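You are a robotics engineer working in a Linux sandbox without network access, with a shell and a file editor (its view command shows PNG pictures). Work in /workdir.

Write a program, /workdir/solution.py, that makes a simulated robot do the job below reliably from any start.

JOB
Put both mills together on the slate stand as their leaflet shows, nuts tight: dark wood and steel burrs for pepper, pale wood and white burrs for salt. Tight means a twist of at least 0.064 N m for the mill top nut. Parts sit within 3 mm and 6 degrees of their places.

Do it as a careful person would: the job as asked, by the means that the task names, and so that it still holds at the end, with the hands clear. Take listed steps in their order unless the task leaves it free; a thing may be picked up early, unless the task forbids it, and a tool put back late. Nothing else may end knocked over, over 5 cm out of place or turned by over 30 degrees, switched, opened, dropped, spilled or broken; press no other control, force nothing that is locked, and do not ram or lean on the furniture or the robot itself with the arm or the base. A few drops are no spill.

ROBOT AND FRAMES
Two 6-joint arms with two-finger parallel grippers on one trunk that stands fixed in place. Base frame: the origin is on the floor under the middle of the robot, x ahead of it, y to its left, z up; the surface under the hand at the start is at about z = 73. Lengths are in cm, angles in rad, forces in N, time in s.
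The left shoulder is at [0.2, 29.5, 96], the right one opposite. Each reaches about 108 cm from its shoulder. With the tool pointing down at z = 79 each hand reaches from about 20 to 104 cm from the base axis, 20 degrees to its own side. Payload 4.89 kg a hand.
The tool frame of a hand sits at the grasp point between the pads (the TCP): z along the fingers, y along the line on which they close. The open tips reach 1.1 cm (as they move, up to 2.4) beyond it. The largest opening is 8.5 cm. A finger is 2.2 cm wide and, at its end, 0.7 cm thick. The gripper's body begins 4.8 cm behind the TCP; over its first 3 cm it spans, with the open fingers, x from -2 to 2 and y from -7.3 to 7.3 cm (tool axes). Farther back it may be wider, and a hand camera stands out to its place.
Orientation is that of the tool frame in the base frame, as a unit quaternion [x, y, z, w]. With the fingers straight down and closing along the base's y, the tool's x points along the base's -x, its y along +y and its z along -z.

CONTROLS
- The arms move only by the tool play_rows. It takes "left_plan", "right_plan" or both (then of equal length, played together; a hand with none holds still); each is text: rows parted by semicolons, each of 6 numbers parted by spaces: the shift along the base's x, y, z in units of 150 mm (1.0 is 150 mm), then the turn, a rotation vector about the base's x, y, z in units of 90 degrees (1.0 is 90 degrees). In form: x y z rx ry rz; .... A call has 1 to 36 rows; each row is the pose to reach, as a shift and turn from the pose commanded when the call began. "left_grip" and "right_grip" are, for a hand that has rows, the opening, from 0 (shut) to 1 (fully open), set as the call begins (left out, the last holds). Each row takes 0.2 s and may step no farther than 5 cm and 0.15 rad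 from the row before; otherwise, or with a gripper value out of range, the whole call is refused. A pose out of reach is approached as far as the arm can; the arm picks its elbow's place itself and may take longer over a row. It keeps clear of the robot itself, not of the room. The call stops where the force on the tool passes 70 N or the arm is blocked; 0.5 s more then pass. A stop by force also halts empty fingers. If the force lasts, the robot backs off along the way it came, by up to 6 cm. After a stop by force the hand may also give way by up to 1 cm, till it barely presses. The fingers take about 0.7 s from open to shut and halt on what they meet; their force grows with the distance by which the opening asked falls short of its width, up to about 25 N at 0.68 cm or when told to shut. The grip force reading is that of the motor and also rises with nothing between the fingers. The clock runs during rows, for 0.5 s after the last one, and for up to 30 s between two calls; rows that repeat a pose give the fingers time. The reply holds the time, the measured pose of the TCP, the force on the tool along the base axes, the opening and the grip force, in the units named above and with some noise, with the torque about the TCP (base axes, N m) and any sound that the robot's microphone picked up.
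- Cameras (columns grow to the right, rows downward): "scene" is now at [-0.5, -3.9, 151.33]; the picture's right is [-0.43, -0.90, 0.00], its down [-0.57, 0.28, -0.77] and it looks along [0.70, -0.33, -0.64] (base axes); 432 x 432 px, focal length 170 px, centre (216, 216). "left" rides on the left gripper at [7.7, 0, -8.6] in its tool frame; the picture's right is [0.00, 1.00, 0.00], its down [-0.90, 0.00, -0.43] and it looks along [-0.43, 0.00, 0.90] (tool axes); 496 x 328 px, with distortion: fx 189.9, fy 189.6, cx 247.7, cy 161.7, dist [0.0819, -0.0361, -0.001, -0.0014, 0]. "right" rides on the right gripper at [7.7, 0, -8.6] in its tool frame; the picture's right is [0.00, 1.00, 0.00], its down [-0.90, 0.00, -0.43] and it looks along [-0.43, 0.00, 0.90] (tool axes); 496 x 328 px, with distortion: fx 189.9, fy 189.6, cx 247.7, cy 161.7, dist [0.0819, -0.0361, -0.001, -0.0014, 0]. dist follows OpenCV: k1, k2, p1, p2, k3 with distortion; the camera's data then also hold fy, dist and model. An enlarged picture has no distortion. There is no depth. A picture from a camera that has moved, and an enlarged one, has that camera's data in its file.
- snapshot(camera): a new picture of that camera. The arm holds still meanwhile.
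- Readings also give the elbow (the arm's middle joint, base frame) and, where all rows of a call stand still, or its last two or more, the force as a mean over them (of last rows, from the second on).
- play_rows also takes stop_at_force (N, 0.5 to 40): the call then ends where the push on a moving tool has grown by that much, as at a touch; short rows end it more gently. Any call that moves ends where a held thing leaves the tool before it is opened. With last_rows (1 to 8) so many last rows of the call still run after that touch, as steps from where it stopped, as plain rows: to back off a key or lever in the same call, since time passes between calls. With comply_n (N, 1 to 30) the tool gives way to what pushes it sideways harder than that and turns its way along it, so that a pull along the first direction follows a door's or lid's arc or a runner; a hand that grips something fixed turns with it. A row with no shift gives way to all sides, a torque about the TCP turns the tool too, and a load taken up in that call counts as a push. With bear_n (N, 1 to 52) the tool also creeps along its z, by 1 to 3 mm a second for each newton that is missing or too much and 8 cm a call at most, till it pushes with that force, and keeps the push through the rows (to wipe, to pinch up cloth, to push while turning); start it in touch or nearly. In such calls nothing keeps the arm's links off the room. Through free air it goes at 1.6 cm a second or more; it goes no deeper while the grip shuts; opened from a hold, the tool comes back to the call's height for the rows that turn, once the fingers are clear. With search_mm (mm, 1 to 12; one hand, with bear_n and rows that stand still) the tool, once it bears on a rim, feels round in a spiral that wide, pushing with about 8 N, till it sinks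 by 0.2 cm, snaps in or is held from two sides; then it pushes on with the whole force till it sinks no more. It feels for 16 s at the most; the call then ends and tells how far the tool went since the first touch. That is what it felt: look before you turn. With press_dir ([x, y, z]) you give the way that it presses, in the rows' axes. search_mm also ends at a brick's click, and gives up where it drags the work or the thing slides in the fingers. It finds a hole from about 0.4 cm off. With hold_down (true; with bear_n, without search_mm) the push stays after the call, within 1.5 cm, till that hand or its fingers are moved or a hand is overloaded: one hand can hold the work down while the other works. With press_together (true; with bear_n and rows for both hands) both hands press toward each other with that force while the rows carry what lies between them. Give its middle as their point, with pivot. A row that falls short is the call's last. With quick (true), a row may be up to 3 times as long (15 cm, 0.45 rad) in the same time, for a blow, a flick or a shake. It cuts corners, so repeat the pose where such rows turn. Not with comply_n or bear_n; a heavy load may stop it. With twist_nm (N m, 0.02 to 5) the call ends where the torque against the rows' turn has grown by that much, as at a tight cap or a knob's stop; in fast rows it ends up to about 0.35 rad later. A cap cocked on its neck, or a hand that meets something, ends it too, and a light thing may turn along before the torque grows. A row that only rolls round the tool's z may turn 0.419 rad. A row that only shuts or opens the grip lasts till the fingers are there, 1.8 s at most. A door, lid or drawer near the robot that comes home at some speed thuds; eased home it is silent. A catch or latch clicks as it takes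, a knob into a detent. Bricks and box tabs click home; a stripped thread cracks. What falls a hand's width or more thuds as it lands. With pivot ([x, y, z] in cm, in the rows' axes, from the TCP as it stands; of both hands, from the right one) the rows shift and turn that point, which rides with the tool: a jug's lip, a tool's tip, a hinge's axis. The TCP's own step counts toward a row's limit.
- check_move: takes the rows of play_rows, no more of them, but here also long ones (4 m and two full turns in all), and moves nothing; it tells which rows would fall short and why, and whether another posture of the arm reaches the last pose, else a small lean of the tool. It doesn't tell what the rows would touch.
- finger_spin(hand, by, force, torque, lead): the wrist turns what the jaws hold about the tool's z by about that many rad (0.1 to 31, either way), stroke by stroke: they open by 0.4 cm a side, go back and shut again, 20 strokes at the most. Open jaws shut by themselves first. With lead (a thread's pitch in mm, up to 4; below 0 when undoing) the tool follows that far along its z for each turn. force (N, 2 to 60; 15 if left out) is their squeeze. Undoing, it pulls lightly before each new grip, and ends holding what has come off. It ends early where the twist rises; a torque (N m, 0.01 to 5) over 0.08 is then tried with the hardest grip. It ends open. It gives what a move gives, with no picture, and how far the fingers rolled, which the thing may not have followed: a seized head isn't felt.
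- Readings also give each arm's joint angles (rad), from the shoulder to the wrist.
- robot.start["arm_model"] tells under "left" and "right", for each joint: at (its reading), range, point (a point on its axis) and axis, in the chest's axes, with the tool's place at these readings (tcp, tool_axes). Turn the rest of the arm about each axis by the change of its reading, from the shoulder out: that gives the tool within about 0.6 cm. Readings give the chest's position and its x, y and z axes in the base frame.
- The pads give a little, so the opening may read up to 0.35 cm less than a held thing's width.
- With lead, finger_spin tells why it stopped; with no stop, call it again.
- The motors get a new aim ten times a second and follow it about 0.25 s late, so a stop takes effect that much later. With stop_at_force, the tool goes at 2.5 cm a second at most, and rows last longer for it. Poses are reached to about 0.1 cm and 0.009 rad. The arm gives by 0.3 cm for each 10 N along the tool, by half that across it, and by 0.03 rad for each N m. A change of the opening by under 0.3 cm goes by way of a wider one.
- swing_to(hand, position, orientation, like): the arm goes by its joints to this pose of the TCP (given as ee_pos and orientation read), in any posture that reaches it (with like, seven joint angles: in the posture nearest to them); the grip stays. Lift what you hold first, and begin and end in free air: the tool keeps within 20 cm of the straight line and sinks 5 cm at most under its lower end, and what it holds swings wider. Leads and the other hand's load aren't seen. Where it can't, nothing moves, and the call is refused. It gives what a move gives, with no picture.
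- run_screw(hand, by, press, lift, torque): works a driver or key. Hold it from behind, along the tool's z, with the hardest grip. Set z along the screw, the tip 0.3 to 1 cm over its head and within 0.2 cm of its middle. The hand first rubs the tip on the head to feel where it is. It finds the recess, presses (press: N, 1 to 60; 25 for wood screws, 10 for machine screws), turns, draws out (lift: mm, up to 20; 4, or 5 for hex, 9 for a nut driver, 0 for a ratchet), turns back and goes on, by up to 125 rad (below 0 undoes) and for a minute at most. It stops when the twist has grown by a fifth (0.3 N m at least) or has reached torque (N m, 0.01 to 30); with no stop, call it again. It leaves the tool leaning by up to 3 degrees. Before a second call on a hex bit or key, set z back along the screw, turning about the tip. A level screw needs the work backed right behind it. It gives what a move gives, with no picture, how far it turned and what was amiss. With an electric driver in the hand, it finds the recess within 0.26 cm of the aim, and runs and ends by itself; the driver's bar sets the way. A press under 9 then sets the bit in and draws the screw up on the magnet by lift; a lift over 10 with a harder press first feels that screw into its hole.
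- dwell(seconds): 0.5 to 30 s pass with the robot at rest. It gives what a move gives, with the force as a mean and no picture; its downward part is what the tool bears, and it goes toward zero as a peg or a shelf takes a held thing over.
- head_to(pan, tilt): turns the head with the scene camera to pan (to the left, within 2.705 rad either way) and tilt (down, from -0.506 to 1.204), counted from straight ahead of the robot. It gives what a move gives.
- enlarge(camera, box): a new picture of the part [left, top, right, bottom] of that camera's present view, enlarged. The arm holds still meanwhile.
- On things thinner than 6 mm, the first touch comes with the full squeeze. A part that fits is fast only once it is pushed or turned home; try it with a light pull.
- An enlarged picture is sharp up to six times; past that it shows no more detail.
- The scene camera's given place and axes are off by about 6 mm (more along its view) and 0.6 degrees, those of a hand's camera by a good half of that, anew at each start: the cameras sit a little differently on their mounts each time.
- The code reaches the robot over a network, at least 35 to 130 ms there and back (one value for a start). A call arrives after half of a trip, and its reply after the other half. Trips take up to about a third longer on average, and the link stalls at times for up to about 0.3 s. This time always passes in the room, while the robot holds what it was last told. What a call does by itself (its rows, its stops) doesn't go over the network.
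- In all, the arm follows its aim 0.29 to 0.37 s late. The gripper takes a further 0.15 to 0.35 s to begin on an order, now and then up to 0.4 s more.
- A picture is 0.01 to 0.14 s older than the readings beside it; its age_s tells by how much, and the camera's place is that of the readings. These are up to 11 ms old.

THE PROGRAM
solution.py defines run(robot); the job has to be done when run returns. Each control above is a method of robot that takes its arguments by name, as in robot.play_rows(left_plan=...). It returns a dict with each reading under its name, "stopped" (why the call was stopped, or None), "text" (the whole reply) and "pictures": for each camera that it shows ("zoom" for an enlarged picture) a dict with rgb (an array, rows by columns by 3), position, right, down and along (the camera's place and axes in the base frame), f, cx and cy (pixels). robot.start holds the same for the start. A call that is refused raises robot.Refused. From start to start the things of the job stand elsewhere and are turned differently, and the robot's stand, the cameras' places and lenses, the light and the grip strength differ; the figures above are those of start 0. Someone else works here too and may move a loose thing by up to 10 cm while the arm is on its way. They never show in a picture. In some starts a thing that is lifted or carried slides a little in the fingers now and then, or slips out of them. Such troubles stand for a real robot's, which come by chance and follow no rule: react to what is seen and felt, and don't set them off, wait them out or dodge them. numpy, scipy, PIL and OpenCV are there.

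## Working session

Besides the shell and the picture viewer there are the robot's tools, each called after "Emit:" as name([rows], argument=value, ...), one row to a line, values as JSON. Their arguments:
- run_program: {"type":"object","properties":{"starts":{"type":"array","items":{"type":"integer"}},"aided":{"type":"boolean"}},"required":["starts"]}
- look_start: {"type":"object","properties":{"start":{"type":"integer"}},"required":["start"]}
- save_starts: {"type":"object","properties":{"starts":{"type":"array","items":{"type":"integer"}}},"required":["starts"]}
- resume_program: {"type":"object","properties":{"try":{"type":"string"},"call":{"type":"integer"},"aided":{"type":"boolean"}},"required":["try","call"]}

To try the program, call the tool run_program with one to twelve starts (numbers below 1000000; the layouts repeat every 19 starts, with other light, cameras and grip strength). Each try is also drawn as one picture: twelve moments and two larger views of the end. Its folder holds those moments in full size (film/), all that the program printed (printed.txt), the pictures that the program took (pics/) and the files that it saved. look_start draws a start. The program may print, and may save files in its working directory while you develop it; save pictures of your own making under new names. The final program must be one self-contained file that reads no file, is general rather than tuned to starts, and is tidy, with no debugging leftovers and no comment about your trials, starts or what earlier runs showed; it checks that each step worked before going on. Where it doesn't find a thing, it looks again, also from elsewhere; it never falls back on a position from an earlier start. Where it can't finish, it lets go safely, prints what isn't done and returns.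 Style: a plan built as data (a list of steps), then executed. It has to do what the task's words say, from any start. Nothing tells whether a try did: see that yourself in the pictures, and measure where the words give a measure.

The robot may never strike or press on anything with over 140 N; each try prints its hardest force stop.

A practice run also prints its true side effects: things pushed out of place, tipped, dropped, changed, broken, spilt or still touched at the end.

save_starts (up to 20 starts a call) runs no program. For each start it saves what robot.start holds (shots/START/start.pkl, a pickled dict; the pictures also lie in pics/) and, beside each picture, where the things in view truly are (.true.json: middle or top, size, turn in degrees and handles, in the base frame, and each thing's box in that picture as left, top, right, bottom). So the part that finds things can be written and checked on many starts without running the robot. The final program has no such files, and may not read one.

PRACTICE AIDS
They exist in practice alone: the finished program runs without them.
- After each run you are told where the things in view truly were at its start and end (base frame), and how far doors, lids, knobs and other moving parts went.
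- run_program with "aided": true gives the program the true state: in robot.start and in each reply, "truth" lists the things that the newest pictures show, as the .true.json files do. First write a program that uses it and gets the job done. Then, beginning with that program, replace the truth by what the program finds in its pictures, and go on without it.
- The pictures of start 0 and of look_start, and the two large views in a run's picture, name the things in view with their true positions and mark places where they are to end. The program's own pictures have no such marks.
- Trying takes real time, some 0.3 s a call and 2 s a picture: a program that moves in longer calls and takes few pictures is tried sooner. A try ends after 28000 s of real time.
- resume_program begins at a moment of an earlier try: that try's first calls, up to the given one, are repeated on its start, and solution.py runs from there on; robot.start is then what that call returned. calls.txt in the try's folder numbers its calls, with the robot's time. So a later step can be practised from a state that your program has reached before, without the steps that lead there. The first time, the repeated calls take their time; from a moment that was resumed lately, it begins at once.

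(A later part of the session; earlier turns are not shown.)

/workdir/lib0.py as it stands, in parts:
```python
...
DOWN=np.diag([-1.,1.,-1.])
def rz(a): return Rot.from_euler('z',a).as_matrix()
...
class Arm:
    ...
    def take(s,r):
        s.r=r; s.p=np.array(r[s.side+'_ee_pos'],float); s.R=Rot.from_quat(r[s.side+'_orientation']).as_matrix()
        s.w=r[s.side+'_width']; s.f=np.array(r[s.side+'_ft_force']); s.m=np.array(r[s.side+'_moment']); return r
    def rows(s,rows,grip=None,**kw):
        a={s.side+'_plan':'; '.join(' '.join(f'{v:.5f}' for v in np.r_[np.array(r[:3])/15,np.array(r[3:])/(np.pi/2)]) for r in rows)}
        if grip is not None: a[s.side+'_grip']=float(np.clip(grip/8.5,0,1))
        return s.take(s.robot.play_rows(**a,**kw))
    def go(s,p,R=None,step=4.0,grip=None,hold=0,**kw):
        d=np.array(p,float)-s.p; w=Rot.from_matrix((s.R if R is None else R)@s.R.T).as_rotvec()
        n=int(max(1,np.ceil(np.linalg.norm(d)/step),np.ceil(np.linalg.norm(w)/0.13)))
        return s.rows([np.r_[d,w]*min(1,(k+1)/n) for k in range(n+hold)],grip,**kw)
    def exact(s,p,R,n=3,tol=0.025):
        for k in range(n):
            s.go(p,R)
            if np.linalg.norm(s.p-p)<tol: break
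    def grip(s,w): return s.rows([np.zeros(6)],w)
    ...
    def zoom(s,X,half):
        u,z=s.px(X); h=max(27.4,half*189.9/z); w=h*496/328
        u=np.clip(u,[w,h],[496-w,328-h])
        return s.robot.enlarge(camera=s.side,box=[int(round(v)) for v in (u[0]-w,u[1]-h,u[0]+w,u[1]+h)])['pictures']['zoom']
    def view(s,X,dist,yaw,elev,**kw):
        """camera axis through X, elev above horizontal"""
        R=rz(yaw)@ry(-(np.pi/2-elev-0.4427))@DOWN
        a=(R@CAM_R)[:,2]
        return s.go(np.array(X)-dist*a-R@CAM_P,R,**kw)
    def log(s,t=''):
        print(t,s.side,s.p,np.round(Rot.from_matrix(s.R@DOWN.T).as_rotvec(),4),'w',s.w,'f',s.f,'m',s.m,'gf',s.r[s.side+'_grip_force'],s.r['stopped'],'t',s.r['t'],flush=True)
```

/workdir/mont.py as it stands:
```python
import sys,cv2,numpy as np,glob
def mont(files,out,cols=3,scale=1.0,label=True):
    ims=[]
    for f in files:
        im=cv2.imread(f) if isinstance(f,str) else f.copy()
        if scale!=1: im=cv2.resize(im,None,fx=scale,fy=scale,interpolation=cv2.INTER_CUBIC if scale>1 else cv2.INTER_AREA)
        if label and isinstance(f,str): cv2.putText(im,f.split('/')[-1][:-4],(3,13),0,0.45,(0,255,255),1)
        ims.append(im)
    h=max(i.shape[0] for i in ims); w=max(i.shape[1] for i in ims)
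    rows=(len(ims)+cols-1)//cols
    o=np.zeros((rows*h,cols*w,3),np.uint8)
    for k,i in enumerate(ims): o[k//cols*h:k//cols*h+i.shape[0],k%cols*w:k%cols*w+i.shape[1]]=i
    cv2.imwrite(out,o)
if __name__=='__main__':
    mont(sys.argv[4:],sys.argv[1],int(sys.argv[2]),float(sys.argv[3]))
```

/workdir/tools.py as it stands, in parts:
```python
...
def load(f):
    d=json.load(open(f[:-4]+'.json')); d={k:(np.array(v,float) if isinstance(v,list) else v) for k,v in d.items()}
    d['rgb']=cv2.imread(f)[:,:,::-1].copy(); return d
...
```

Emit:
run_program(starts=[1,2,3,4], aided=true)

```text
start 1: the program ran to its end; ended at 110 s after 94 calls; force stops 0; side effects: none; picture: runs/006_start1/film.png
truly, at the start (base frame, cm): slate mill stand middle [65.9, -22.9, 74.6], turned -93.0 degrees; foot ring middle [50.3, -17.6, 73.8], turned 127.0 degrees; steel burr shaft middle [75.4, -18.8, 80.3], turned -90.0 degrees; steel burr ring middle [61.8, -7.8, 73.6], turned 1.0 degrees; burr spring middle [47.3, -12.3, 74.1], turned 171.0 degrees; pepper mill body middle [60.1, 0.6, 76.8], turned 76.0 degrees; top bearing middle [68.0, -3.1, 73.8], turned 16.0 degrees; pepper mill head middle [49.5, 13.3, 74.7], turned -104.0 degrees; foot ring middle [47.4, -35.6, 73.8], turned 89.0 degrees; ceramic burr shaft middle [76.7, -28.7, 80.3], turned -90.0 degrees; ceramic burr ring middle [70.4, -36.9, 73.6], turned -173.0 degrees; burr spring middle [73.5, -30.2, 74.1], turned 150.0 degrees; salt mill body middle [41.8, -47.4, 76.8], turned 19.0 degrees; top bearing middle [55.6, -26.7, 73.8], turned -159.0 degrees; salt mill head middle [71.5, -47.3, 74.7], turned 21.0 degrees; mill top nut middle [46.2, -7.2, 73.8], turned 59.0 degrees
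truly, at the end (base frame, cm): slate mill stand middle [65.9, -22.9, 74.6], turned -93.0 degrees; foot ring middle [50.3, -17.6, 73.8], turned 127.0 degrees; steel burr shaft middle [75.4, -18.8, 80.3], turned -90.0 degrees; steel burr ring middle [61.8, -7.8, 73.6], turned 1.0 degrees; burr spring middle [47.3, -12.3, 74.1], turned 171.0 degrees; pepper mill body middle [60.1, 0.6, 76.8], turned 76.0 degrees; top bearing middle [68.0, -3.1, 73.8], turned 16.0 degrees; pepper mill head middle [49.5, 13.3, 74.7], turned -104.0 degrees; foot ring middle [47.4, -35.6, 73.8], turned 89.0 degrees; ceramic burr shaft middle [76.7, -28.7, 80.3], turned -90.0 degrees; ceramic burr ring middle [70.4, -36.9, 73.6], turned -173.0 degrees; burr spring middle [73.5, -30.2, 74.1], turned 150.0 degrees; salt mill body middle [41.8, -47.4, 76.8], turned 19.0 degrees; top bearing middle [55.6, -26.7, 73.8], turned -159.0 degrees; salt mill head middle [71.5, -47.3, 74.7], turned 21.0 degrees; mill top nut middle [46.2, -7.2, 73.8], turned 59.0 degrees

start 2: the program ran to its end; ended at 120 s after 94 calls; force stops 0; side effects: none; picture: runs/006_start2/film.png
truly, at the start (base frame, cm): slate mill stand middle [70.8, -25.5, 74.6], turned -96.0 degrees; foot ring middle [59.9, -21.9, 73.8], turned -176.0 degrees; steel burr shaft middle [81.7, -22.3, 80.3], turned -90.0 degrees; steel burr ring middle [66.7, -5.9, 73.6], turned 51.0 degrees; burr spring middle [77.5, 4.4, 74.1], turned 151.0 degrees; pepper mill body middle [50.7, 0.6, 76.8], turned 40.0 degrees; top bearing middle [78.7, -5.3, 73.8], turned 32.0 degrees; pepper mill head middle [46.4, -9.7, 74.7], turned 54.0 degrees; foot ring middle [47.3, -23.3, 73.8], turned -11.0 degrees; ceramic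 burr shaft middle [81.7, -33.7, 80.3], turned -90.0 degrees; ceramic burr ring middle [70.9, -49.6, 73.6], turned -67.0 degrees; burr spring middle [80.5, -53.5, 74.1], turned 158.0 degrees; salt mill body middle [49.4, -49.2, 76.8], turned 121.0 degrees; top bearing middle [57.6, -44.9, 73.8], turned 34.0 degrees; salt mill head middle [87.1, -59.2, 74.7], turned -163.0 degrees; mill top nut middle [48.9, -15.9, 73.8], turned -9.0 degrees
truly, at the end (base frame, cm): slate mill stand middle [70.8, -25.5, 74.6], turned -96.0 degrees; foot ring middle [59.9, -21.9, 73.8], turned -176.0 degrees; steel burr shaft middle [81.7, -22.3, 80.3], turned -90.0 degrees; steel burr ring middle [66.7, -5.9, 73.6], turned 51.0 degrees; burr spring middle [77.5, 4.4, 74.1], turned 151.0 degrees; pepper mill body middle [50.7, 0.6, 76.8], turned 40.0 degrees; top bearing middle [78.7, -5.3, 73.8], turned 32.0 degrees; pepper mill head middle [46.4, -9.7, 74.7], turned 54.0 degrees; foot ring middle [47.3, -23.3, 73.8], turned -11.0 degrees; ceramic burr shaft middle [81.7, -33.7, 80.3], turned -90.0 degrees; ceramic burr ring middle [70.9, -49.6, 73.6], turned -67.0 degrees; burr spring middle [80.5, -53.5, 74.1], turned 158.0 degrees; salt mill body middle [49.4, -49.2, 76.8], turned 121.0 degrees; top bearing middle [57.6, -44.9, 73.8], turned 34.0 degrees; salt mill head middle [87.1, -59.2, 74.7], turned -163.0 degrees; mill top nut middle [48.9, -15.9, 73.8], turned -9.0 degrees

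start 3: the program ran to its end; ended at 112 s after 94 calls; force stops 0; side effects: none; picture: runs/006_start3/film.png
truly, at the start (base frame, cm): slate mill stand middle [68.1, -32.3, 74.6], turned -86.0 degrees; foot ring middle [46.5, -41.8, 73.8], turned 29.0 degrees; steel burr ring middle [51.9, -9.4, 73.6], turned 0.0 degrees; burr spring middle [63.9, -4.9, 74.1], turned -83.0 degrees; pepper mill body middle [80.3, -4.8, 76.8], turned -148.0 degrees; top bearing middle [60.9, -17.3, 73.8], turned -20.0 degrees; pepper mill head middle [50.7, -30.1, 74.7], turned -35.0 degrees; foot ring middle [57.1, -40.1, 73.8], turned -133.0 degrees; ceramic burr shaft middle [78.7, -38.5, 80.3], turned -94.0 degrees; ceramic burr ring middle [44.9, -57.7, 73.6], turned -124.0 degrees; burr spring middle [77.4, -29.1, 74.1], turned 38.0 degrees; salt mill body middle [66.8, -59.0, 76.8], turned 62.0 degrees; top bearing middle [62.2, -51.2, 73.8], turned 159.0 degrees; salt mill head middle [75.8, -59.0, 74.7], turned 67.0 degrees; mill top nut middle [69.8, -10.9, 73.8], turned -28.0 degrees; mill top nut middle [57.2, -67.5, 73.8], turned -125.0 degrees
truly, at the end (base frame, cm): slate mill stand middle [68.1, -32.3, 74.6], turned -86.0 degrees; foot ring middle [46.5, -41.8, 73.8], turned 29.0 degrees; steel burr shaft middle [81.7, -27.3, 80.3], turned -90.0 degrees; steel burr ring middle [51.9, -9.4, 73.6], turned 0.0 degrees; burr spring middle [63.9, -4.9, 74.1], turned -83.0 degrees; pepper mill body middle [80.3, -4.8, 76.8], turned -148.0 degrees; top bearing middle [60.9, -17.3, 73.8], turned -20.0 degrees; pepper mill head middle [50.7, -30.1, 74.7], turned -35.0 degrees; foot ring middle [57.1, -40.1, 73.8], turned -133.0 degrees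; ceramic burr shaft middle [78.7, -38.5, 80.3], turned -94.0 degrees; ceramic burr ring middle [44.9, -57.7, 73.6], turned -124.0 degrees; burr spring middle [77.4, -29.1, 74.1], turned 38.0 degrees; salt mill body middle [66.8, -59.0, 76.8], turned 62.0 degrees; top bearing middle [62.2, -51.2, 73.8], turned 159.0 degrees; salt mill head middle [75.8, -59.0, 74.7], turned 67.0 degrees; mill top nut middle [69.8, -10.9, 73.8], turned -28.0 degrees

start 4: the program ran to its end; ended at 117 s after 94 calls; force stops 0; side effects: none; picture: runs/006_start4/film.png
truly, at the start (base frame, cm): slate mill stand middle [72.8, -24.0, 74.6], turned -92.0 degrees; foot ring middle [62.7, -10.3, 73.8], turned 95.0 degrees; steel burr shaft middle [86.7, -17.3, 80.3], turned -90.0 degrees; steel burr ring middle [62.2, -35.4, 73.6], turned 117.0 degrees; burr spring middle [56.7, -2.8, 74.1], turned -167.0 degrees; pepper mill body middle [65.1, -2.5, 76.8], turned 158.0 degrees; top bearing middle [72.5, -10.3, 73.8], turned 29.0 degrees; pepper mill head middle [61.0, -23.2, 74.7], turned 175.0 degrees; foot ring middle [70.0, -42.3, 73.8], turned -66.0 degrees; ceramic burr shaft middle [86.4, -27.9, 80.3], turned -88.0 degrees; ceramic burr ring middle [48.1, -35.8, 73.6], turned -162.0 degrees; burr spring middle [82.0, -14.4, 74.1], turned 52.0 degrees; salt mill body middle [52.4, -54.8, 76.8], turned -56.0 degrees; top bearing middle [75.1, -58.9, 73.8], turned 149.0 degrees; salt mill head middle [98.5, -48.0, 74.7], turned 57.0 degrees; mill top nut middle [55.3, -25.2, 73.8], turned 21.0 degrees
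truly, at the end (base frame, cm): slate mill stand middle [72.8, -24.0, 74.6], turned -92.0 degrees; foot ring middle [62.7, -10.3, 73.8], turned 95.0 degrees; steel burr shaft middle [86.7, -17.3, 80.3], turned -90.0 degrees; steel burr ring middle [62.2, -35.4, 73.6], turned 117.0 degrees; burr spring middle [56.7, -2.8, 74.1], turned -167.0 degrees; pepper mill body middle [65.1, -2.5, 76.8], turned 158.0 degrees; top bearing middle [72.5, -10.3, 73.8], turned 29.0 degrees; pepper mill head middle [61.0, -23.2, 74.7], turned 175.0 degrees; foot ring middle [70.0, -42.3, 73.8], turned -66.0 degrees; ceramic burr shaft middle [86.4, -27.9, 80.3], turned -88.0 degrees; ceramic burr ring middle [48.1, -35.8, 73.6], turned -162.0 degrees; burr spring middle [82.0, -14.4, 74.1], turned 52.0 degrees; salt mill body middle [52.4, -54.8, 76.8], turned -56.0 degrees; top bearing middle [75.1, -58.9, 73.8], turned 149.0 degrees; salt mill head middle [98.5, -48.0, 74.7], turned 57.0 degrees; mill top nut middle [55.3, -25.2, 73.8], turned 21.0 degrees
```

```bash
cd /workdir; ls -la --time-style=full-iso runs/00[6-9]*/printed.txt; python3 -c "
import numpy as np,glob
np.set_printoptions(precision=2,suppress=True,linewidth=200)
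f=sorted(glob.glob('runs/*/res.npy'))
print(np.hstack([np.load(f[0])[:,:6],np.load(f[1])[:,3:6]]))
"
```

```text
-rw-r--r-- 1 agent agent 0 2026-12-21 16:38:41.285045816 +0000 runs/006_start1/printed.txt
-rw-r--r-- 1 agent agent 0 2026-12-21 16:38:42.606149858 +0000 runs/006_start2/printed.txt
-rw-r--r-- 1 agent agent 0 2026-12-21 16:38:43.702051656 +0000 runs/006_start3/printed.txt
-rw-r--r-- 1 agent agent 0 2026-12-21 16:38:41.665195290 +0000 runs/006_start4/printed.txt
[[ 0.01  0.02  0.01 -0.02 -0.06 -0.01 -0.02 -0.05  0.01]
 [-0.03  0.02  0.01 -0.08 -0.07  0.1   0.01 -0.06 -0.01]
 [-0.01  0.01  0.01 -0.05 -0.09  0.08  0.03 -0.09 -0.02]
 [ 0.01  0.    0.01 -0.13  0.03  0.07  0.02 -0.09 -0.03]
 [-0.02 -0.   -0.01 -0.04  0.02  0.09  0.04 -0.08 -0.02]
 [ 0.01  0.   -0.01 -0.06 -0.08 -0.01  0.02 -0.09 -0.01]
 [-0.02 -0.01  0.   -0.04 -0.07 -0.02  0.04 -0.08 -0.01]
 [-0.01  0.03  0.03 -0.03 -0.1  -0.05 -0.07 -0.09  0.09]
 [-0.07 -0.05 -0.   -0.07 -0.02 -0.02 -0.02 -0.15 -0.01]
 [-0.01  0.01  0.01 -0.05 -0.03 -0.04 -0.01 -0.16 -0.03]
 [ 0.05 -0.03 -0.01 -0.1  -0.    0.08 -0.06 -0.13 -0.02]
 [ 0.05  0.02  0.02 -0.07 -0.07  0.05 -0.12 -0.15 -0.04]
 [-0.01 -0.04  0.   -0.05 -0.03  0.05 -0.1  -0.11  0.09]
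 [ 0.   -0.03 -0.02 -0.08 -0.06 -0.01 -0.16 -0.17 -0.01]
 [-0.   -0.02 -0.   -0.08 -0.03 -0.01 -0.15 -0.14 -0.01]
 [ 0.    0.   -0.01 -0.1  -0.06 -0.1  -0.11 -0.07  0.08]
 [ 0.01  0.02  0.01 -0.09 -0.07 -0.01 -0.12 -0.1   0.07]
 [-0.02  0.02 -0.01 -0.05 -0.08 -0.1  -0.1  -0.11  0.09]
 [ 0.02 -0.03  0.02 -0.07 -0.06 -0.13 -0.12 -0.09  0.06]
 [-0.   -0.03 -0.01 -0.07 -0.03 -0.12 -0.12 -0.06  0.07]
 [ 0.    0.01 -0.02 -0.07 -0.03 -0.09 -0.12 -0.06  0.1 ]
 [-0.03  0.   -0.01 -0.05 -0.04 -0.08 -0.1  -0.07  0.11]
 [ 0.01  0.02 -0.04 -0.05 -0.06 -0.04 -0.1  -0.08  0.07]
 [ 0.01  0.03 -0.01 -0.07 -0.09 -0.03 -0.11 -0.11  0.08]
 [-0.02  0.02  0.01 -0.03 -0.01 -0.02 -0.09 -0.13  0.07]
 [ 0.02 -0.01 -0.04 -0.05  0.    0.02 -0.11 -0.12  0.11]
 [-0.   -0.01  0.02 -0.05  0.   -0.   -0.11 -0.11  0.09]
 [ 0.   -0.04 -0.03 -0.09 -0.05 -0.07 -0.11 -0.09  0.01]
 [ 0.02  0.02 -0.02 -0.11 -0.06 -0.06 -0.13 -0.1   0.02]
 [-0.    0.01  0.01 -0.11 -0.07 -0.07 -0.13 -0.11  0.01]
 [ 0.22  0.06 -0.02 -0.05  0.   -0.06 -0.1  -0.12  0.04]
 [-0.06  0.26 -0.56 -0.14  0.01 -0.01 -0.07 -0.15 -0.03]
 [-0.03  0.01 -0.36 -0.12  0.15 -0.01 -0.04 -0.15  0.02]
 [ 0.08 -0.16  0.22 -0.16  0.08  0.03 -0.05 -0.11 -0.01]
 [-0.03  0.17  0.3  -0.12  0.03  0.07 -0.08 -0.06  0.01]
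 [ 0.1  -0.22 -0.38 -0.1   0.06  0.06 -0.12 -0.08  0.08]
 [ 0.44 -0.03 -0.17 -0.13  0.04  0.03 -0.17 -0.19  0.04]
 [ 0.04 -0.05  0.21 -0.1   0.05  0.08 -0.09 -0.19  0.01]
 [ 0.01  0.   -0.18 -0.07  0.07  0.03 -0.09 -0.19  0.01]
 [ 0.12 -0.26  0.17 -0.08  0.05  0.05 -0.12 -0.14  0.03]
 [ 0.38 -0.38 -0.62 -0.23 -0.    0.01 -0.06 -0.11  0.04]
 [ 0.15  0.64 -0.25 -0.2  -0.05  0.04 -0.14 -0.02  0.07]
 [-0.31  0.15 -0.21 -0.11  0.05  0.06 -0.1  -0.06  0.09]
 [-0.13 -0.09  0.13 -0.1  -0.08  0.02 -0.15 -0.14  0.03]
 [-0.1   0.07 -0.04 -0.04  0.01 -0.02 -0.13 -0.11  0.  ]
 [-0.21 -0.08 -0.24 -0.15  0.07  0.02 -0.16 -0.05  0.01]
 [ 0.   -0.28 -0.27 -0.16  0.   -0.03 -0.14 -0.11 -0.02]
 [ 0.36 -0.01 -0.01 -0.09 -0.02 -0.01 -0.18 -0.09  0.09]
 [ 0.13 -0.11 -0.06 -0.07 -0.03  0.06 -0.2  -0.14  0.03]
 [ 0.11  0.07 -0.29 -0.05 -0.05  0.02 -0.15 -0.13  0.07]
 [ 0.21 -0.15 -0.26 -0.06  0.03  0.1  -0.11 -0.18  0.17]
 [-0.23 -0.1   0.41 -0.08 -0.03  0.08 -0.03 -0.17  0.07]
 [-0.29  0.04 -0.53 -0.07 -0.1   0.07 -0.08 -0.19  0.17]
 [-0.    0.22 -0.06  0.01 -0.13  0.01 -0.1  -0.17  0.12]
 [-0.16  0.06  0.18 -0.03 -0.13  0.06 -0.06 -0.17  0.14]
 [ 0.17  0.49  0.05  0.07 -0.15  0.01 -0.03 -0.14  0.05]
 [-0.15 -0.03 -0.02 -0.02 -0.17  0.02 -0.03 -0.19  0.08]
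 [ 0.03 -0.01  0.04 -0.05 -0.16 -0.02 -0.07 -0.18  0.04]
 [-0.42  0.21 -0.14 -0.   -0.13  0.   -0.06 -0.24  0.07]
 [-0.29  0.16  0.33 -0.07 -0.03 -0.06 -0.03 -0.2   0.09]
 [ 0.69  0.05 -0.59 -0.14 -0.08 -0.09  0.02 -0.21 -0.03]
 [ 4.05  1.11 -0.72  0.01 -0.09 -0.02  0.07 -0.07 -0.09]
 [-2.64 -0.41 -1.13  0.12 -0.01 -0.05  0.03 -0.13 -0.07]
 [-0.43 -1.11  3.38  0.01  0.04  0.12 -0.01 -0.13 -0.04]
 [ 0.89 -4.15  0.59  0.02 -0.09  0.01  0.28 -0.1  -0.03]
 [-3.25  2.82  0.6  -0.01  0.07  0.17  0.09 -0.09  0.1 ]
 [ 0.98 -1.29  2.91 -0.02  0.13  0.03 -0.06 -0.13  0.13]
 [ 2.89 -0.9  -0.14 -0.16  0.14  0.06 -0.04 -0.29  0.15]
 [-2.02  0.93 -2.56 -0.27  0.23  0.15 -0.12 -0.23  0.05]
 [ 2.4  -0.77 -0.34 -0.3   0.05  0.08 -0.18 -0.21  0.09]
 [-0.37 -0.05 -0.15 -0.21  0.07  0.11 -0.15 -0.17  0.14]
 [-1.86  0.73 -1.5  -0.17  0.1   0.13 -0.04 -0.19  0.06]
 [-1.11  0.4   0.2  -0.25  0.11  0.03 -0.11 -0.21  0.04]
 [-0.04  0.15  1.77 -0.3   0.11 -0.02 -0.14 -0.23  0.13]
 [-0.59  0.34 -0.89 -0.23  0.07  0.08 -0.1  -0.31  0.04]
 [-0.72 -1.45  1.16 -0.27  0.06  0.01 -0.14 -0.14  0.06]
 [-1.43 -0.24  0.57 -0.24 -0.01 -0.02 -0.08 -0.17  0.09]
 [ 1.32  0.35 -3.17 -0.32  0.04  0.02 -0.13 -0.21  0.04]
 [ 0.95  1.24 -1.31 -0.33 -0.01  0.15 -0.08 -0.19  0.01]
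 [ 1.19 -0.58 -0.49 -0.35 -0.1   0.11 -0.08 -0.12  0.07]
 [-0.18  0.38  1.65 -0.21 -0.1   0.08 -0.13 -0.11  0.01]
 [-2.68  3.25 -0.05 -0.08 -0.05  0.09  0.03 -0.14  0.01]
 [-1.78  0.49  0.34 -0.05 -0.05  0.09  0.02 -0.02 -0.02]
 [ 1.55 -1.1   0.68 -0.1  -0.11  0.09  0.02 -0.11  0.13]
 [ 0.97 -1.38  1.58 -0.11 -0.    0.07  0.   -0.22  0.17]
 [-0.4  -1.15  0.2   0.03  0.02  0.08  0.01 -0.18  0.07]
 [ 1.1   0.16 -1.27 -0.02 -0.12  0.12 -0.11 -0.17  0.09]
 [ 1.03 -2.19 -1.14  0.14 -0.09  0.08 -0.15 -0.24  0.08]
 [-0.15 -0.93  0.79 -0.04 -0.09  0.11 -0.09 -0.17  0.03]
 [-0.25  2.74 -0.86 -0.02 -0.13  0.13 -0.19 -0.15  0.06]]
```

```bash
cd /workdir; cat > e4.py <<'E'
def run(robot):
    L=Arm(robot,'left'); Rt=Arm(robot,'right')
    d=np.radians
    Rt.go([40,-45,108]); L.take(Rt.r)
    P={'ring':(66.7,-5.9,1.2,3.6),'spring':(77.5,4.4,2.2,1.2),'body':(50.7,0.6,7.6,5),'bearing':(78.7,-5.3,1.7,3.2),'head':(46.4,-9.7,3.4,4.9),'nut':(48.9,-15.9,1.6,2),'foot':(59.9,-21.9,1.6,5)}
    for k,(x,y,h,D) in P.items():
        L.go([L.p[0],L.p[1],100])
        L.view([x,y,73+h],28,d(-30),d(90)); L.rows([np.zeros(6)]); L.log(k)
        L.zoom([x,y,73+h],D*0.7)
        yaw={'ring':-70,'spring':-70,'bearing':-50,'body':-70,'head':-20,'nut':-5,'foot':-55}[k]
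        L.view([x,y,73+h/2],38,d(yaw),d(40))
        L.view([x,y,73+h/2],32 if k in('foot','nut','head','ring') else 26,d(yaw),d(17)); L.rows([np.zeros(6)]); L.log(k)
        L.zoom([x,y,73+h/2],max(h,D*0.7)*0.7)
E
cat lib0.py e4.py > solution.py
```

```text
(no output)
```

Emit:
run_program(starts=[2], aided=true)

```text
start 2: the program ran to its end; ended at 76 s after 57 calls; force stops 0; side effects: none; picture: runs/007_start2/film.png
truly, at the start (base frame, cm): slate mill stand middle [70.8, -25.5, 74.6], turned -96.0 degrees; foot ring middle [59.9, -21.9, 73.8], turned -176.0 degrees; steel burr shaft middle [81.7, -22.3, 80.3], turned -90.0 degrees; steel burr ring middle [66.7, -5.9, 73.6], turned 51.0 degrees; burr spring middle [77.5, 4.4, 74.1], turned 151.0 degrees; pepper mill body middle [50.7, 0.6, 76.8], turned 40.0 degrees; top bearing middle [78.7, -5.3, 73.8], turned 32.0 degrees; pepper mill head middle [46.4, -9.7, 74.7], turned 54.0 degrees; foot ring middle [47.3, -23.3, 73.8], turned -11.0 degrees; ceramic burr shaft middle [81.7, -33.7, 80.3], turned -90.0 degrees; ceramic burr ring middle [70.9, -49.6, 73.6], turned -67.0 degrees; burr spring middle [80.5, -53.5, 74.1], turned 158.0 degrees; salt mill body middle [49.4, -49.2, 76.8], turned 121.0 degrees; top bearing middle [57.6, -44.9, 73.8], turned 34.0 degrees; salt mill head middle [87.1, -59.2, 74.7], turned -163.0 degrees; mill top nut middle [48.9, -15.9, 73.8], turned -9.0 degrees
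truly, at the end (base frame, cm): slate mill stand middle [70.8, -25.5, 74.6], turned -96.0 degrees; foot ring middle [59.9, -21.9, 73.8], turned -176.0 degrees; steel burr shaft middle [81.7, -22.3, 80.3], turned -90.0 degrees; steel burr ring middle [66.7, -5.9, 73.6], turned 51.0 degrees; burr spring middle [77.5, 4.4, 74.1], turned 151.0 degrees; pepper mill body middle [50.7, 0.6, 76.8], turned 40.0 degrees; top bearing middle [78.7, -5.3, 73.8], turned 32.0 degrees; pepper mill head middle [46.4, -9.7, 74.7], turned 54.0 degrees; foot ring middle [47.3, -23.3, 73.8], turned -11.0 degrees; ceramic burr shaft middle [81.7, -33.7, 80.3], turned -90.0 degrees; ceramic burr ring middle [70.9, -49.6, 73.6], turned -67.0 degrees; burr spring middle [80.5, -53.5, 74.1], turned 158.0 degrees; salt mill body middle [49.4, -49.2, 76.8], turned 121.0 degrees; top bearing middle [57.6, -44.9, 73.8], turned 34.0 degrees; salt mill head middle [87.1, -59.2, 74.7], turned -163.0 degrees; mill top nut middle [48.9, -15.9, 73.8], turned -9.0 degrees
ring left [69.11 -6.57 92.09] [ 0.1036  0.3819 -0.4631] w 8.5 f [-0.4  0.5 -0.7] m [-0.02 -0.03 -0.02] gf 0.1 None t 5.1
ring left [60.3  11.91 82.77] [-0.5119 -0.7197 -1.1507] w 8.5 f [-0.9 -0.4 -0.2] m [ 0.   -0.01  0.  ] gf 0.0 None t 10.5
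spring left [78.1   3.71 93.  ] [ 0.0469  0.3057 -0.5972] w 8.5 f [ 0.3 -0.4 -0.2] m [0.   0.01 0.03] gf 0.1 None t 16.2
spring left [72.85 16.9  81.9 ] [-0.5097 -0.7219 -1.1506] w 8.5 f [-0.3 -0.5 -0.7] m [-0.01 -0.05 -0.01] gf 0.0 None t 21.8
body left [53.48 -0.94 97.72] [ 0.1162  0.4301 -0.5137] w 8.5 f [ 0.7 -0.7  0.2] m [ 0.01  0.04 -0.02] gf 0.0 None t 27.8
body left [46.14 13.23 84.25] [-0.5092 -0.7212 -1.1496] w 8.5 f [-0.3 -0.2  0.5] m [-0.02  0.    0.02] gf 0.0 None t 33.1
bearing left [75.59 -3.9  92.82] [ 0.0163  0.2508 -0.6383] w 8.5 f [ 0.2 -0.5  0.1] m [ 0.01 -0.01  0.02] gf 0.1 None t 38.9
bearing left [70.23  4.89 81.18] [-0.3626 -0.7676 -0.8206] w 8.5 f [-0.2  0.5 -0.2] m [ 0.01 -0.01  0.  ] gf 0.0 None t 43.9
head left [ 49.26 -11.46  93.47] [ 0.1101  0.4342 -0.5117] w 8.5 f [-0.2 -0.7  0.4] m [ 0.02  0.01 -0.04] gf 0.1 None t 49.8
head left [28.44 -3.28 84.  ] [-0.1385 -0.8208 -0.3267] w 8.5 f [0.3 0.7 0.7] m [-0.01 -0.01  0.01] gf 0.0 None t 54.6
nut left [ 51.58 -17.67  91.4 ] [ 0.1121  0.4321 -0.5137] w 8.5 f [0.3 0.1 0.5] m [0.   0.01 0.01] gf 0.1 None t 60.1
nut left [ 30.03 -14.37  82.95] [-0.0371 -0.8319 -0.0803] w 8.5 f [-0.2  0.5 -0.4] m [0.01 0.   0.02] gf 0.0 None t 65.3
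foot left [ 58.19 -22.33  92.7 ] [ 0.0951  0.2571 -0.4636] w 8.5 f [ 0.3  0.5 -0.5] m [ 0.02  0.02 -0.01] gf 0.1 None t 71.1
foot left [49.08 -6.21 83.22] [-0.393  -0.7625 -0.9035] w 8.5 f [-0.5  1.2 -0.1] m [ 0.03  0.   -0.01] gf 0.1 None t 76.2
```

```bash
cd /workdir; python3 - <<'E'
import glob
from mont import mont
f=sorted(glob.glob('runs/007*/pics/*zoom.png'))
mont(f,'/tmp/a.png',4,1.0)
E
```

```text
(no output)
```

View /tmp/a.png

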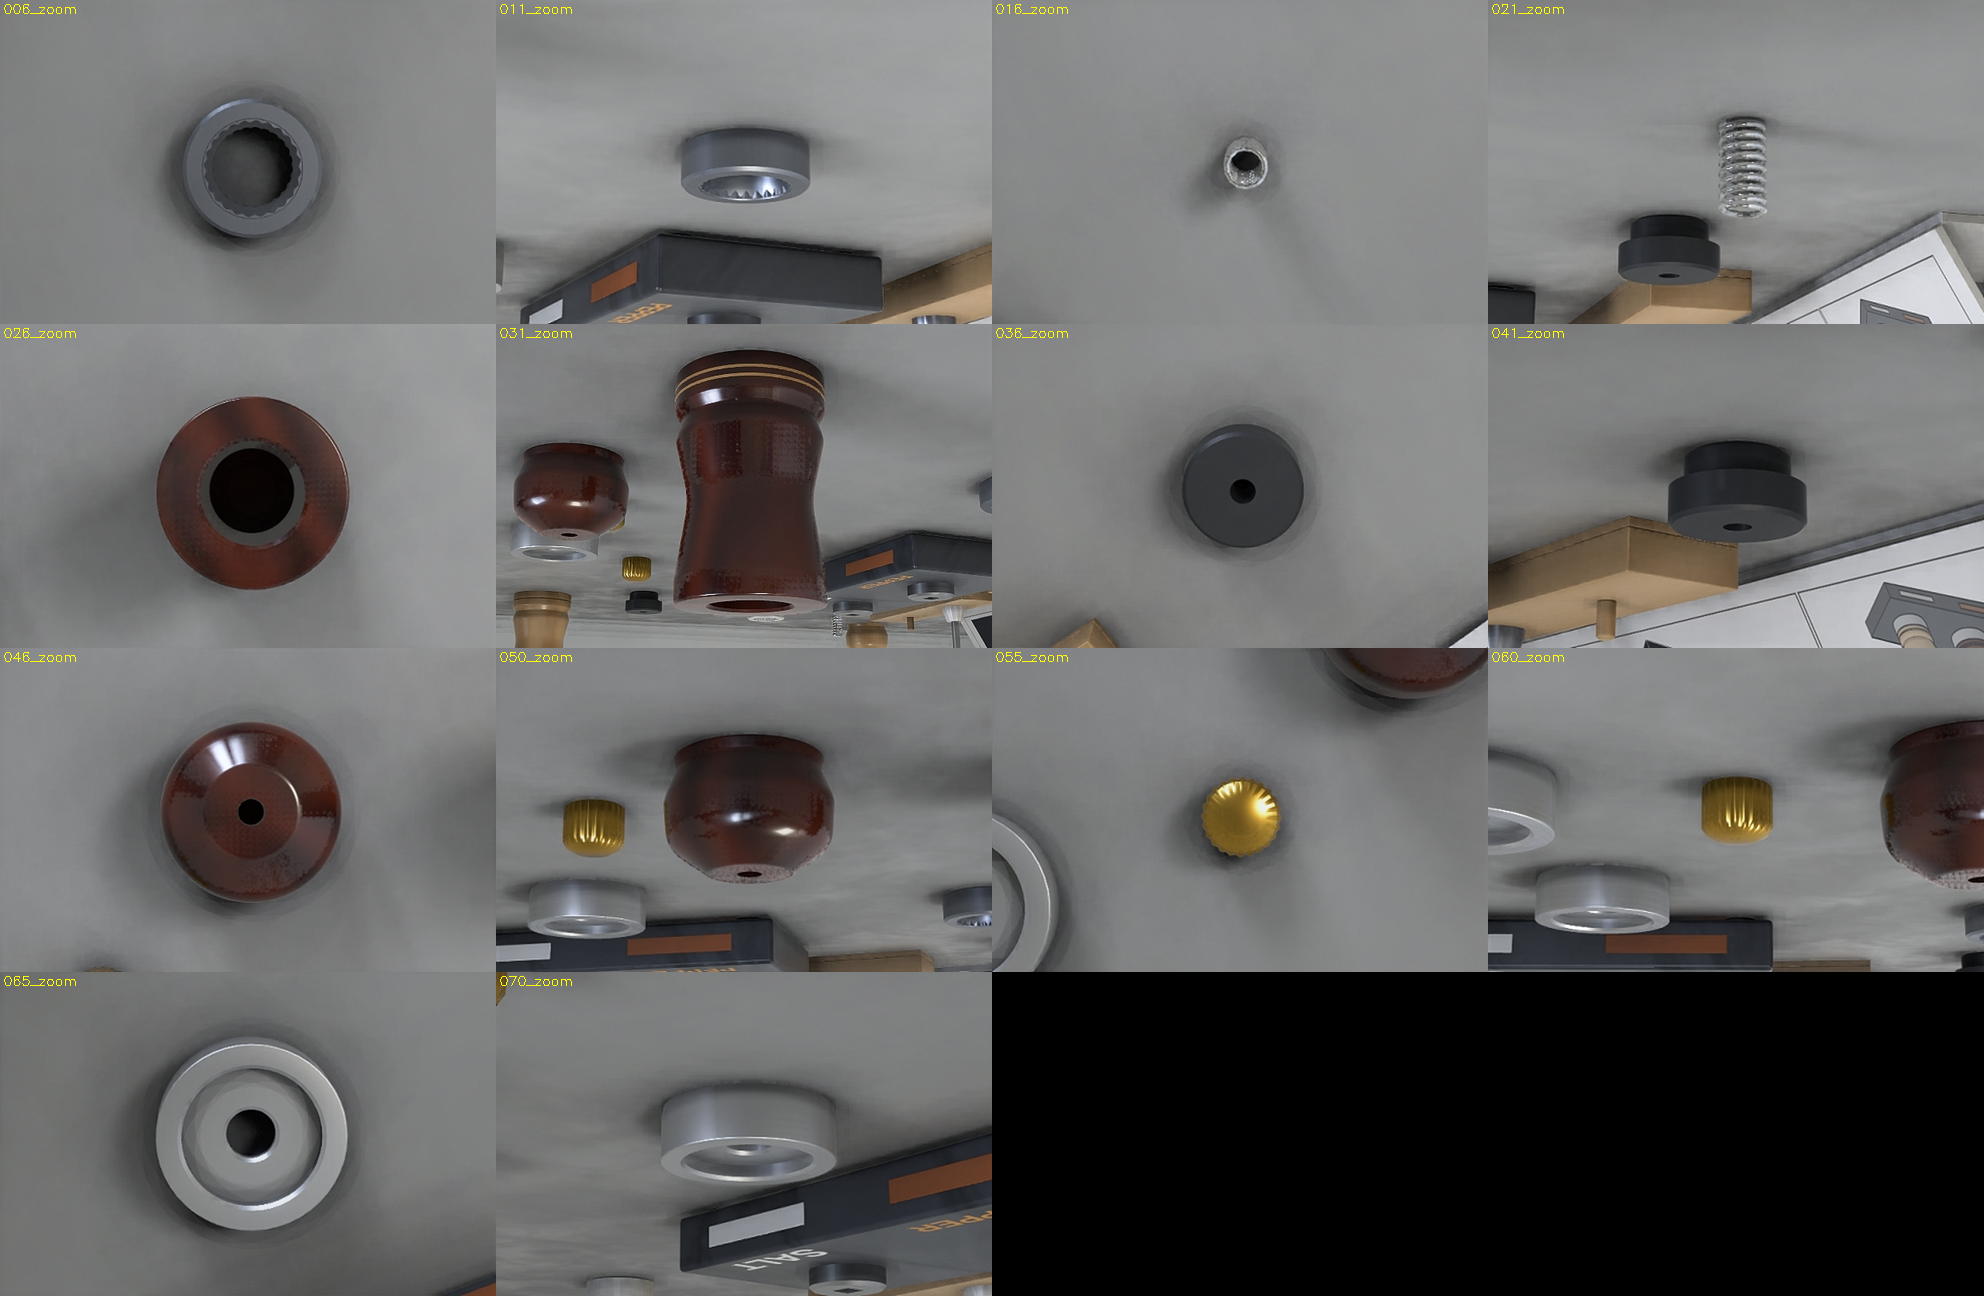

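```bash
cd /workdir; python3 - <<'E'
import re
s=open('lib0.py').read()
s=s.replace("""    def go(s,p,R=None,step=4.0,grip=None,hold=0,**kw):""","""    def go(s,p,R=None,step=3.0,grip=None,hold=2,**kw):""")
s=s.replace("np.ceil(np.linalg.norm(w)/0.13)","np.ceil(np.linalg.norm(w)/0.11)")
s=s.replace("def exact(s,p,R,n=3,tol=0.025)","def exact(s,p,R,n=5,tol=0.05)").replace("if np.linalg.norm(s.p-p)<tol: break","if np.linalg.norm((s.p-p)[:2])<tol: break")
s+='''
def tipz(w): return np.sqrt(5.75**2-(w/2-0.55)**2)-3.3
def truth(r,name,near):
    c=[t for t in r['truth'] if t['name']==name]
    return min(c,key=lambda t:np.hypot(t['centre'][0]-near[0],t['centre'][1]-near[1]))
'''
open('lib0.py','w').write(s)
E
cat > e5.py <<'E'
def run(robot):
    L=Arm(robot,'left'); A=Arm(robot,'right')
    d=np.radians
    PARK=[50,30,102]
    L.go(PARK); A.take(L.r)
    B=np.array([70.8,-25.5])-4.6*np.array([np.cos(d(-96)),np.sin(d(-96))])
    def watch(z,half=4):
        L.zoom([B[0],B[1],z],half)
    def come():
        L.view([B[0],B[1],82],42,d(-80),d(14))
    def leave(): L.go(PARK,L.R)
    def pick(xy,ztip,w,yaw=0,sq=0.7):
        leave()
        R=rz(yaw)@DOWN
        A.go([A.p[0],A.p[1],102]); A.go([xy[0],xy[1],102],R,grip=min(8.5,w+1.6))
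        z=ztip+tipz(w)
        A.go([xy[0],xy[1],z+4],R); A.exact([xy[0],xy[1],z+1],R); A.go([xy[0],xy[1],z],R,step=0.4)
        A.log('at'); A.grip(max(0,w-sq)); A.log('gripped')
        off=np.array([A.p[0]-xy[0],0,0])
        A.go(A.p+[0,0,3],step=1); A.go([A.p[0],A.p[1],102]); A.log('lifted')
        A.zoom(A.p+[0,0,-1.5],2.5)
    def lower(z,R,step=0.15,f=5):
        while A.p[2]>z+0.1:
            A.go([A.p[0],A.p[1],max(z,A.p[2]-35*step)],step=step,hold=1,stop_at_force=f); A.log(' low')
            if A.r['stopped']: print(A.r['text'][:200]); break
    def over(z,yaw=d(-6)):
        R=rz(yaw)@DOWN
        A.go([B[0],B[1],102],R); come(); A.go([B[0],B[1],z+1],R); A.exact([B[0],B[1],z],R); A.log('over'); return R
    def release(w):
        A.grip(w+1.2); A.log('released')
        A.go(A.p+[0,0,3],step=1); A.go([A.p[0],A.p[1],102])
        A.zoom([B[0],B[1],80],5)
        r=robot.snapshot(camera='right')
        print([ (t['name'],t['centre'],t['tilt'],t['yaw']) for t in r['truth'] if np.hypot(*(np.array(t['centre'][:2])-B))<3])
    print('FOOT')
    pick((59.9,-21.9),73.4,5.0)
    R=over(76.2+0.4+0.4+tipz(5)); watch(77); lower(75.4+0.4+tipz(5)-0.3,R); watch(77); release(5); watch(77)
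    print('SHAFT')
    pick((81.7,-22.3),83.6,0.6)
    A.go([A.p[0]-12,A.p[1],102]); come(); L.zoom(A.p+[0,0,-11.5],1)
    R=over(77.4+10+tipz(.6)); watch(78); lower(75+10+tipz(.6),R); watch(78); release(0.6); watch(82,7)
    print('RING')
    pick((66.7,-5.9),73.2,3.6)
    R=over(89.6+tipz(3.6)); watch(89); lower(82.6+tipz(3.6),R,step=0.4); watch(83,7); release(3.6); watch(78)
    print('SPRING')
    pick((77.5,4.4),73.8,1.15,sq=0.4)
    R=over(89.3+0.8+tipz(1.1)); watch(89); lower(83+tipz(1.1),R,step=0.2); watch(83,7); release(1.15); watch(79)
    print('BODY')
    pick((50.7,0.6),78.6,4.8)
    R=over(89.4+5.6+tipz(4.8)); watch(89); lower(80+5.6+tipz(4.8),R,step=0.4); lower(76+5.6+tipz(4.8),R);watch(83,7); release(4.8); watch(82,7)
    print('BEARING')
    pick((78.7,-5.3),73.6,3.2)
    R=over(89.3+0.6+tipz(3.2)); watch(89); lower(83+0.6+tipz(3.2),R);watch(86); release(3.2); watch(86)
    print('HEAD')
    pick((46.4,-9.7),73.9,4.9)
    R=over(89.3+0.9+tipz(4.9)); watch(89); lower(84+0.9+tipz(4.9),R);watch(86); release(4.9); watch(86)
    print('NUT')
    pick((48.9,-15.9),73.35,2.0)
    R=over(89.3+0.35+tipz(2)); watch(89); lower(87+0.35+tipz(2),R,step=0.08,f=3);watch(88)
    for k in range(4):
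        r=A.take(robot.finger_spin(hand='right',by=25,force=25,torque=0.1,lead=1.0)); print(r['text']); watch(88)
        if r['stopped']: break
    release(2); watch(83,7)
E
cat lib0.py e5.py > solution.py
```

```text
(no output)
```

Emit:
run_program(starts=[2], aided=true)

```text
start 2: the program ran to its end; ended at 538 s after 222 calls; force stops 0; side effects: none; picture: runs/008_start2/film.png
truly, at the start (base frame, cm): slate mill stand middle [70.8, -25.5, 74.6], turned -96.0 degrees; foot ring middle [59.9, -21.9, 73.8], turned -176.0 degrees; steel burr shaft middle [81.7, -22.3, 80.3], turned -90.0 degrees; steel burr ring middle [66.7, -5.9, 73.6], turned 51.0 degrees; burr spring middle [77.5, 4.4, 74.1], turned 151.0 degrees; pepper mill body middle [50.7, 0.6, 76.8], turned 40.0 degrees; top bearing middle [78.7, -5.3, 73.8], turned 32.0 degrees; pepper mill head middle [46.4, -9.7, 74.7], turned 54.0 degrees; foot ring middle [47.3, -23.3, 73.8], turned -11.0 degrees; ceramic burr shaft middle [81.7, -33.7, 80.3], turned -90.0 degrees; ceramic burr ring middle [70.9, -49.6, 73.6], turned -67.0 degrees; burr spring middle [80.5, -53.5, 74.1], turned 158.0 degrees; salt mill body middle [49.4, -49.2, 76.8], turned 121.0 degrees; top bearing middle [57.6, -44.9, 73.8], turned 34.0 degrees; salt mill head middle [87.1, -59.2, 74.7], turned -163.0 degrees; mill top nut middle [48.9, -15.9, 73.8], turned -9.0 degrees
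truly, at the end (base frame, cm): slate mill stand middle [70.8, -25.5, 74.6], turned -96.0 degrees; foot ring middle [71.2, -20.9, 76.2], turned 178.0 degrees; steel burr shaft middle [71.3, -20.9, 82.2], turned -104.0 degrees; steel burr ring middle [71.3, -20.9, 77.1], turned 48.0 degrees; burr spring middle [71.2, -21.0, 78.8], turned 101.0 degrees; pepper mill body middle [71.3, -20.9, 80.8], turned 34.0 degrees; top bearing middle [77.4, 0.1, 73.8], turned -44.0 degrees; pepper mill head middle [71.3, -21.0, 86.3], turned 42.0 degrees; foot ring middle [47.3, -23.3, 73.8], turned -11.0 degrees; ceramic burr shaft middle [81.7, -33.7, 80.3], turned -90.0 degrees; ceramic burr ring middle [70.9, -49.6, 73.6], turned -67.0 degrees; burr spring middle [80.5, -53.5, 74.1], turned 158.0 degrees; salt mill body middle [49.4, -49.2, 76.8], turned 121.0 degrees; top bearing middle [57.6, -44.9, 73.8], turned 34.0 degrees; salt mill head middle [87.1, -59.2, 74.7], turned -163.0 degrees; mill top nut middle [71.3, -20.9, 88.8], turned -24.0 degrees
h: 3.03
right_grip_force: 0.0
right_joint angles: [0.115, 0.545, 0.0, 1.47, 2.011, 1.567, 2.658]
right_elbow: [28.0, -38.85, 132.29]
chest position: [0.02, 0.0, 95.98]
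chest axes: [[1.0, 0.0, 0.0], [0.0, 1.0, 0.0], [0.0, 0.0, 1.0]]
head pan, tilt: [-0.326, 0.887]
fingers rolled: 18.151
strokes: 7
t: 495.6
left_ee_pos: [66.19, 7.77, 92.92]
left_orientation: [0.582, 0.692, -0.276, 0.326]
left_ft_force: [-0.1, 0.4, 0.2]
left_mean force: [-0.05, 0.1, -0.06]
left_moment: [-0.05, -0.01, 0.01]
left_width: 8.5
left_grip_force: 0.1
left_joint angles: [0.042, 0.494, 0.0, 1.861, 2.606, 0.714, -1.241]
left_elbow: [26.24, 40.4, 133.32]
right_ee_pos: [71.3, -20.95, 91.09]
right_orientation: [0.956, 0.293, -0.001, -0.005]
right_ft_force: [0.2, 0.4, -0.5]
right_mean force: [-0.17, 0.06, 0.0]
right_moment: [0.0, -0.02, 0.02]
right_width: 2.92
right_grip_force: 0.1
right_joint angles: [0.112, 0.545, 0.0, 1.477, 2.018, 1.56, 2.656]
right_elbow: [27.85, -39.02, 132.46]
chest position: [0.02, 0.0, 95.98]
chest axes: [[1.0, 0.0, 0.0], [0.0, 1.0, 0.0], [0.0, 0.0, 1.0]]
head pan, tilt: [-0.326, 0.887]
fingers rolled: 15.708
strokes: 6
t: 532.3
left_ee_pos: [66.19, 7.77, 92.92]
left_orientation: [0.582, 0.692, -0.276, 0.326]
left_ft_force: [0.0, -0.6, -0.5]
left_mean force: [0.07, 0.05, 0.08]
left_moment: [0.01, 0.02, 0.0]
left_width: 8.5
left_grip_force: 0.1
left_joint angles: [0.042, 0.494, 0.0, 1.861, 2.606, 0.714, -1.241]
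left_elbow: [26.24, 40.4, 133.32]
right_ee_pos: [71.36, -21.02, 91.1]
right_orientation: [-0.227, 0.974, 0.006, -0.003]
right_ft_force: [-0.4, 0.2, 0.5]
right_mean force: [0.08, 0.12, -0.12]
right_moment: [0.0, -0.01, -0.02]
right_width: 2.98
right_grip_force: 0.0
right_joint angles: [0.11, 0.548, 0.0, 1.47, 2.009, 1.56, -0.347]
right_elbow: [27.97, -39.08, 132.37]
chest position: [0.02, 0.0, 95.98]
chest axes: [[1.0, 0.0, 0.0], [0.0, 1.0, 0.0], [0.0, 0.0, 1.0]]
head pan, tilt: [-0.326, 0.887]
fingers rolled: 4.067
strokes: 4
stopped: the twist at the wrist rose to the torque asked for
released right [ 71.36 -21.02  91.1 ] [0.0121 0.0061 0.4579] w 3.21 f [ 1.1 -0.9 -0.1] m [ 0.02 -0.03  0.01] gf 0.1 None t 534.1
[('foot ring', [71.2, -20.9, 76.2], 0, 178.0), ('steel burr shaft', [71.3, -20.9, 82.2], 0, -104.0), ('steel burr ring', [71.3, -20.9, 77.1], 0, 48.0), ('burr spring', [71.2, -21.0, 78.8], 0, 101.0), ('pepper mill body', [71.3, -20.9, 80.8], 0, 34.0), ('pepper mill head', [71.3, -21.0, 86.3], 0, 42.0), ('mill top nut', [71.3, -20.9, 88.8], 0, -24.0)]
```

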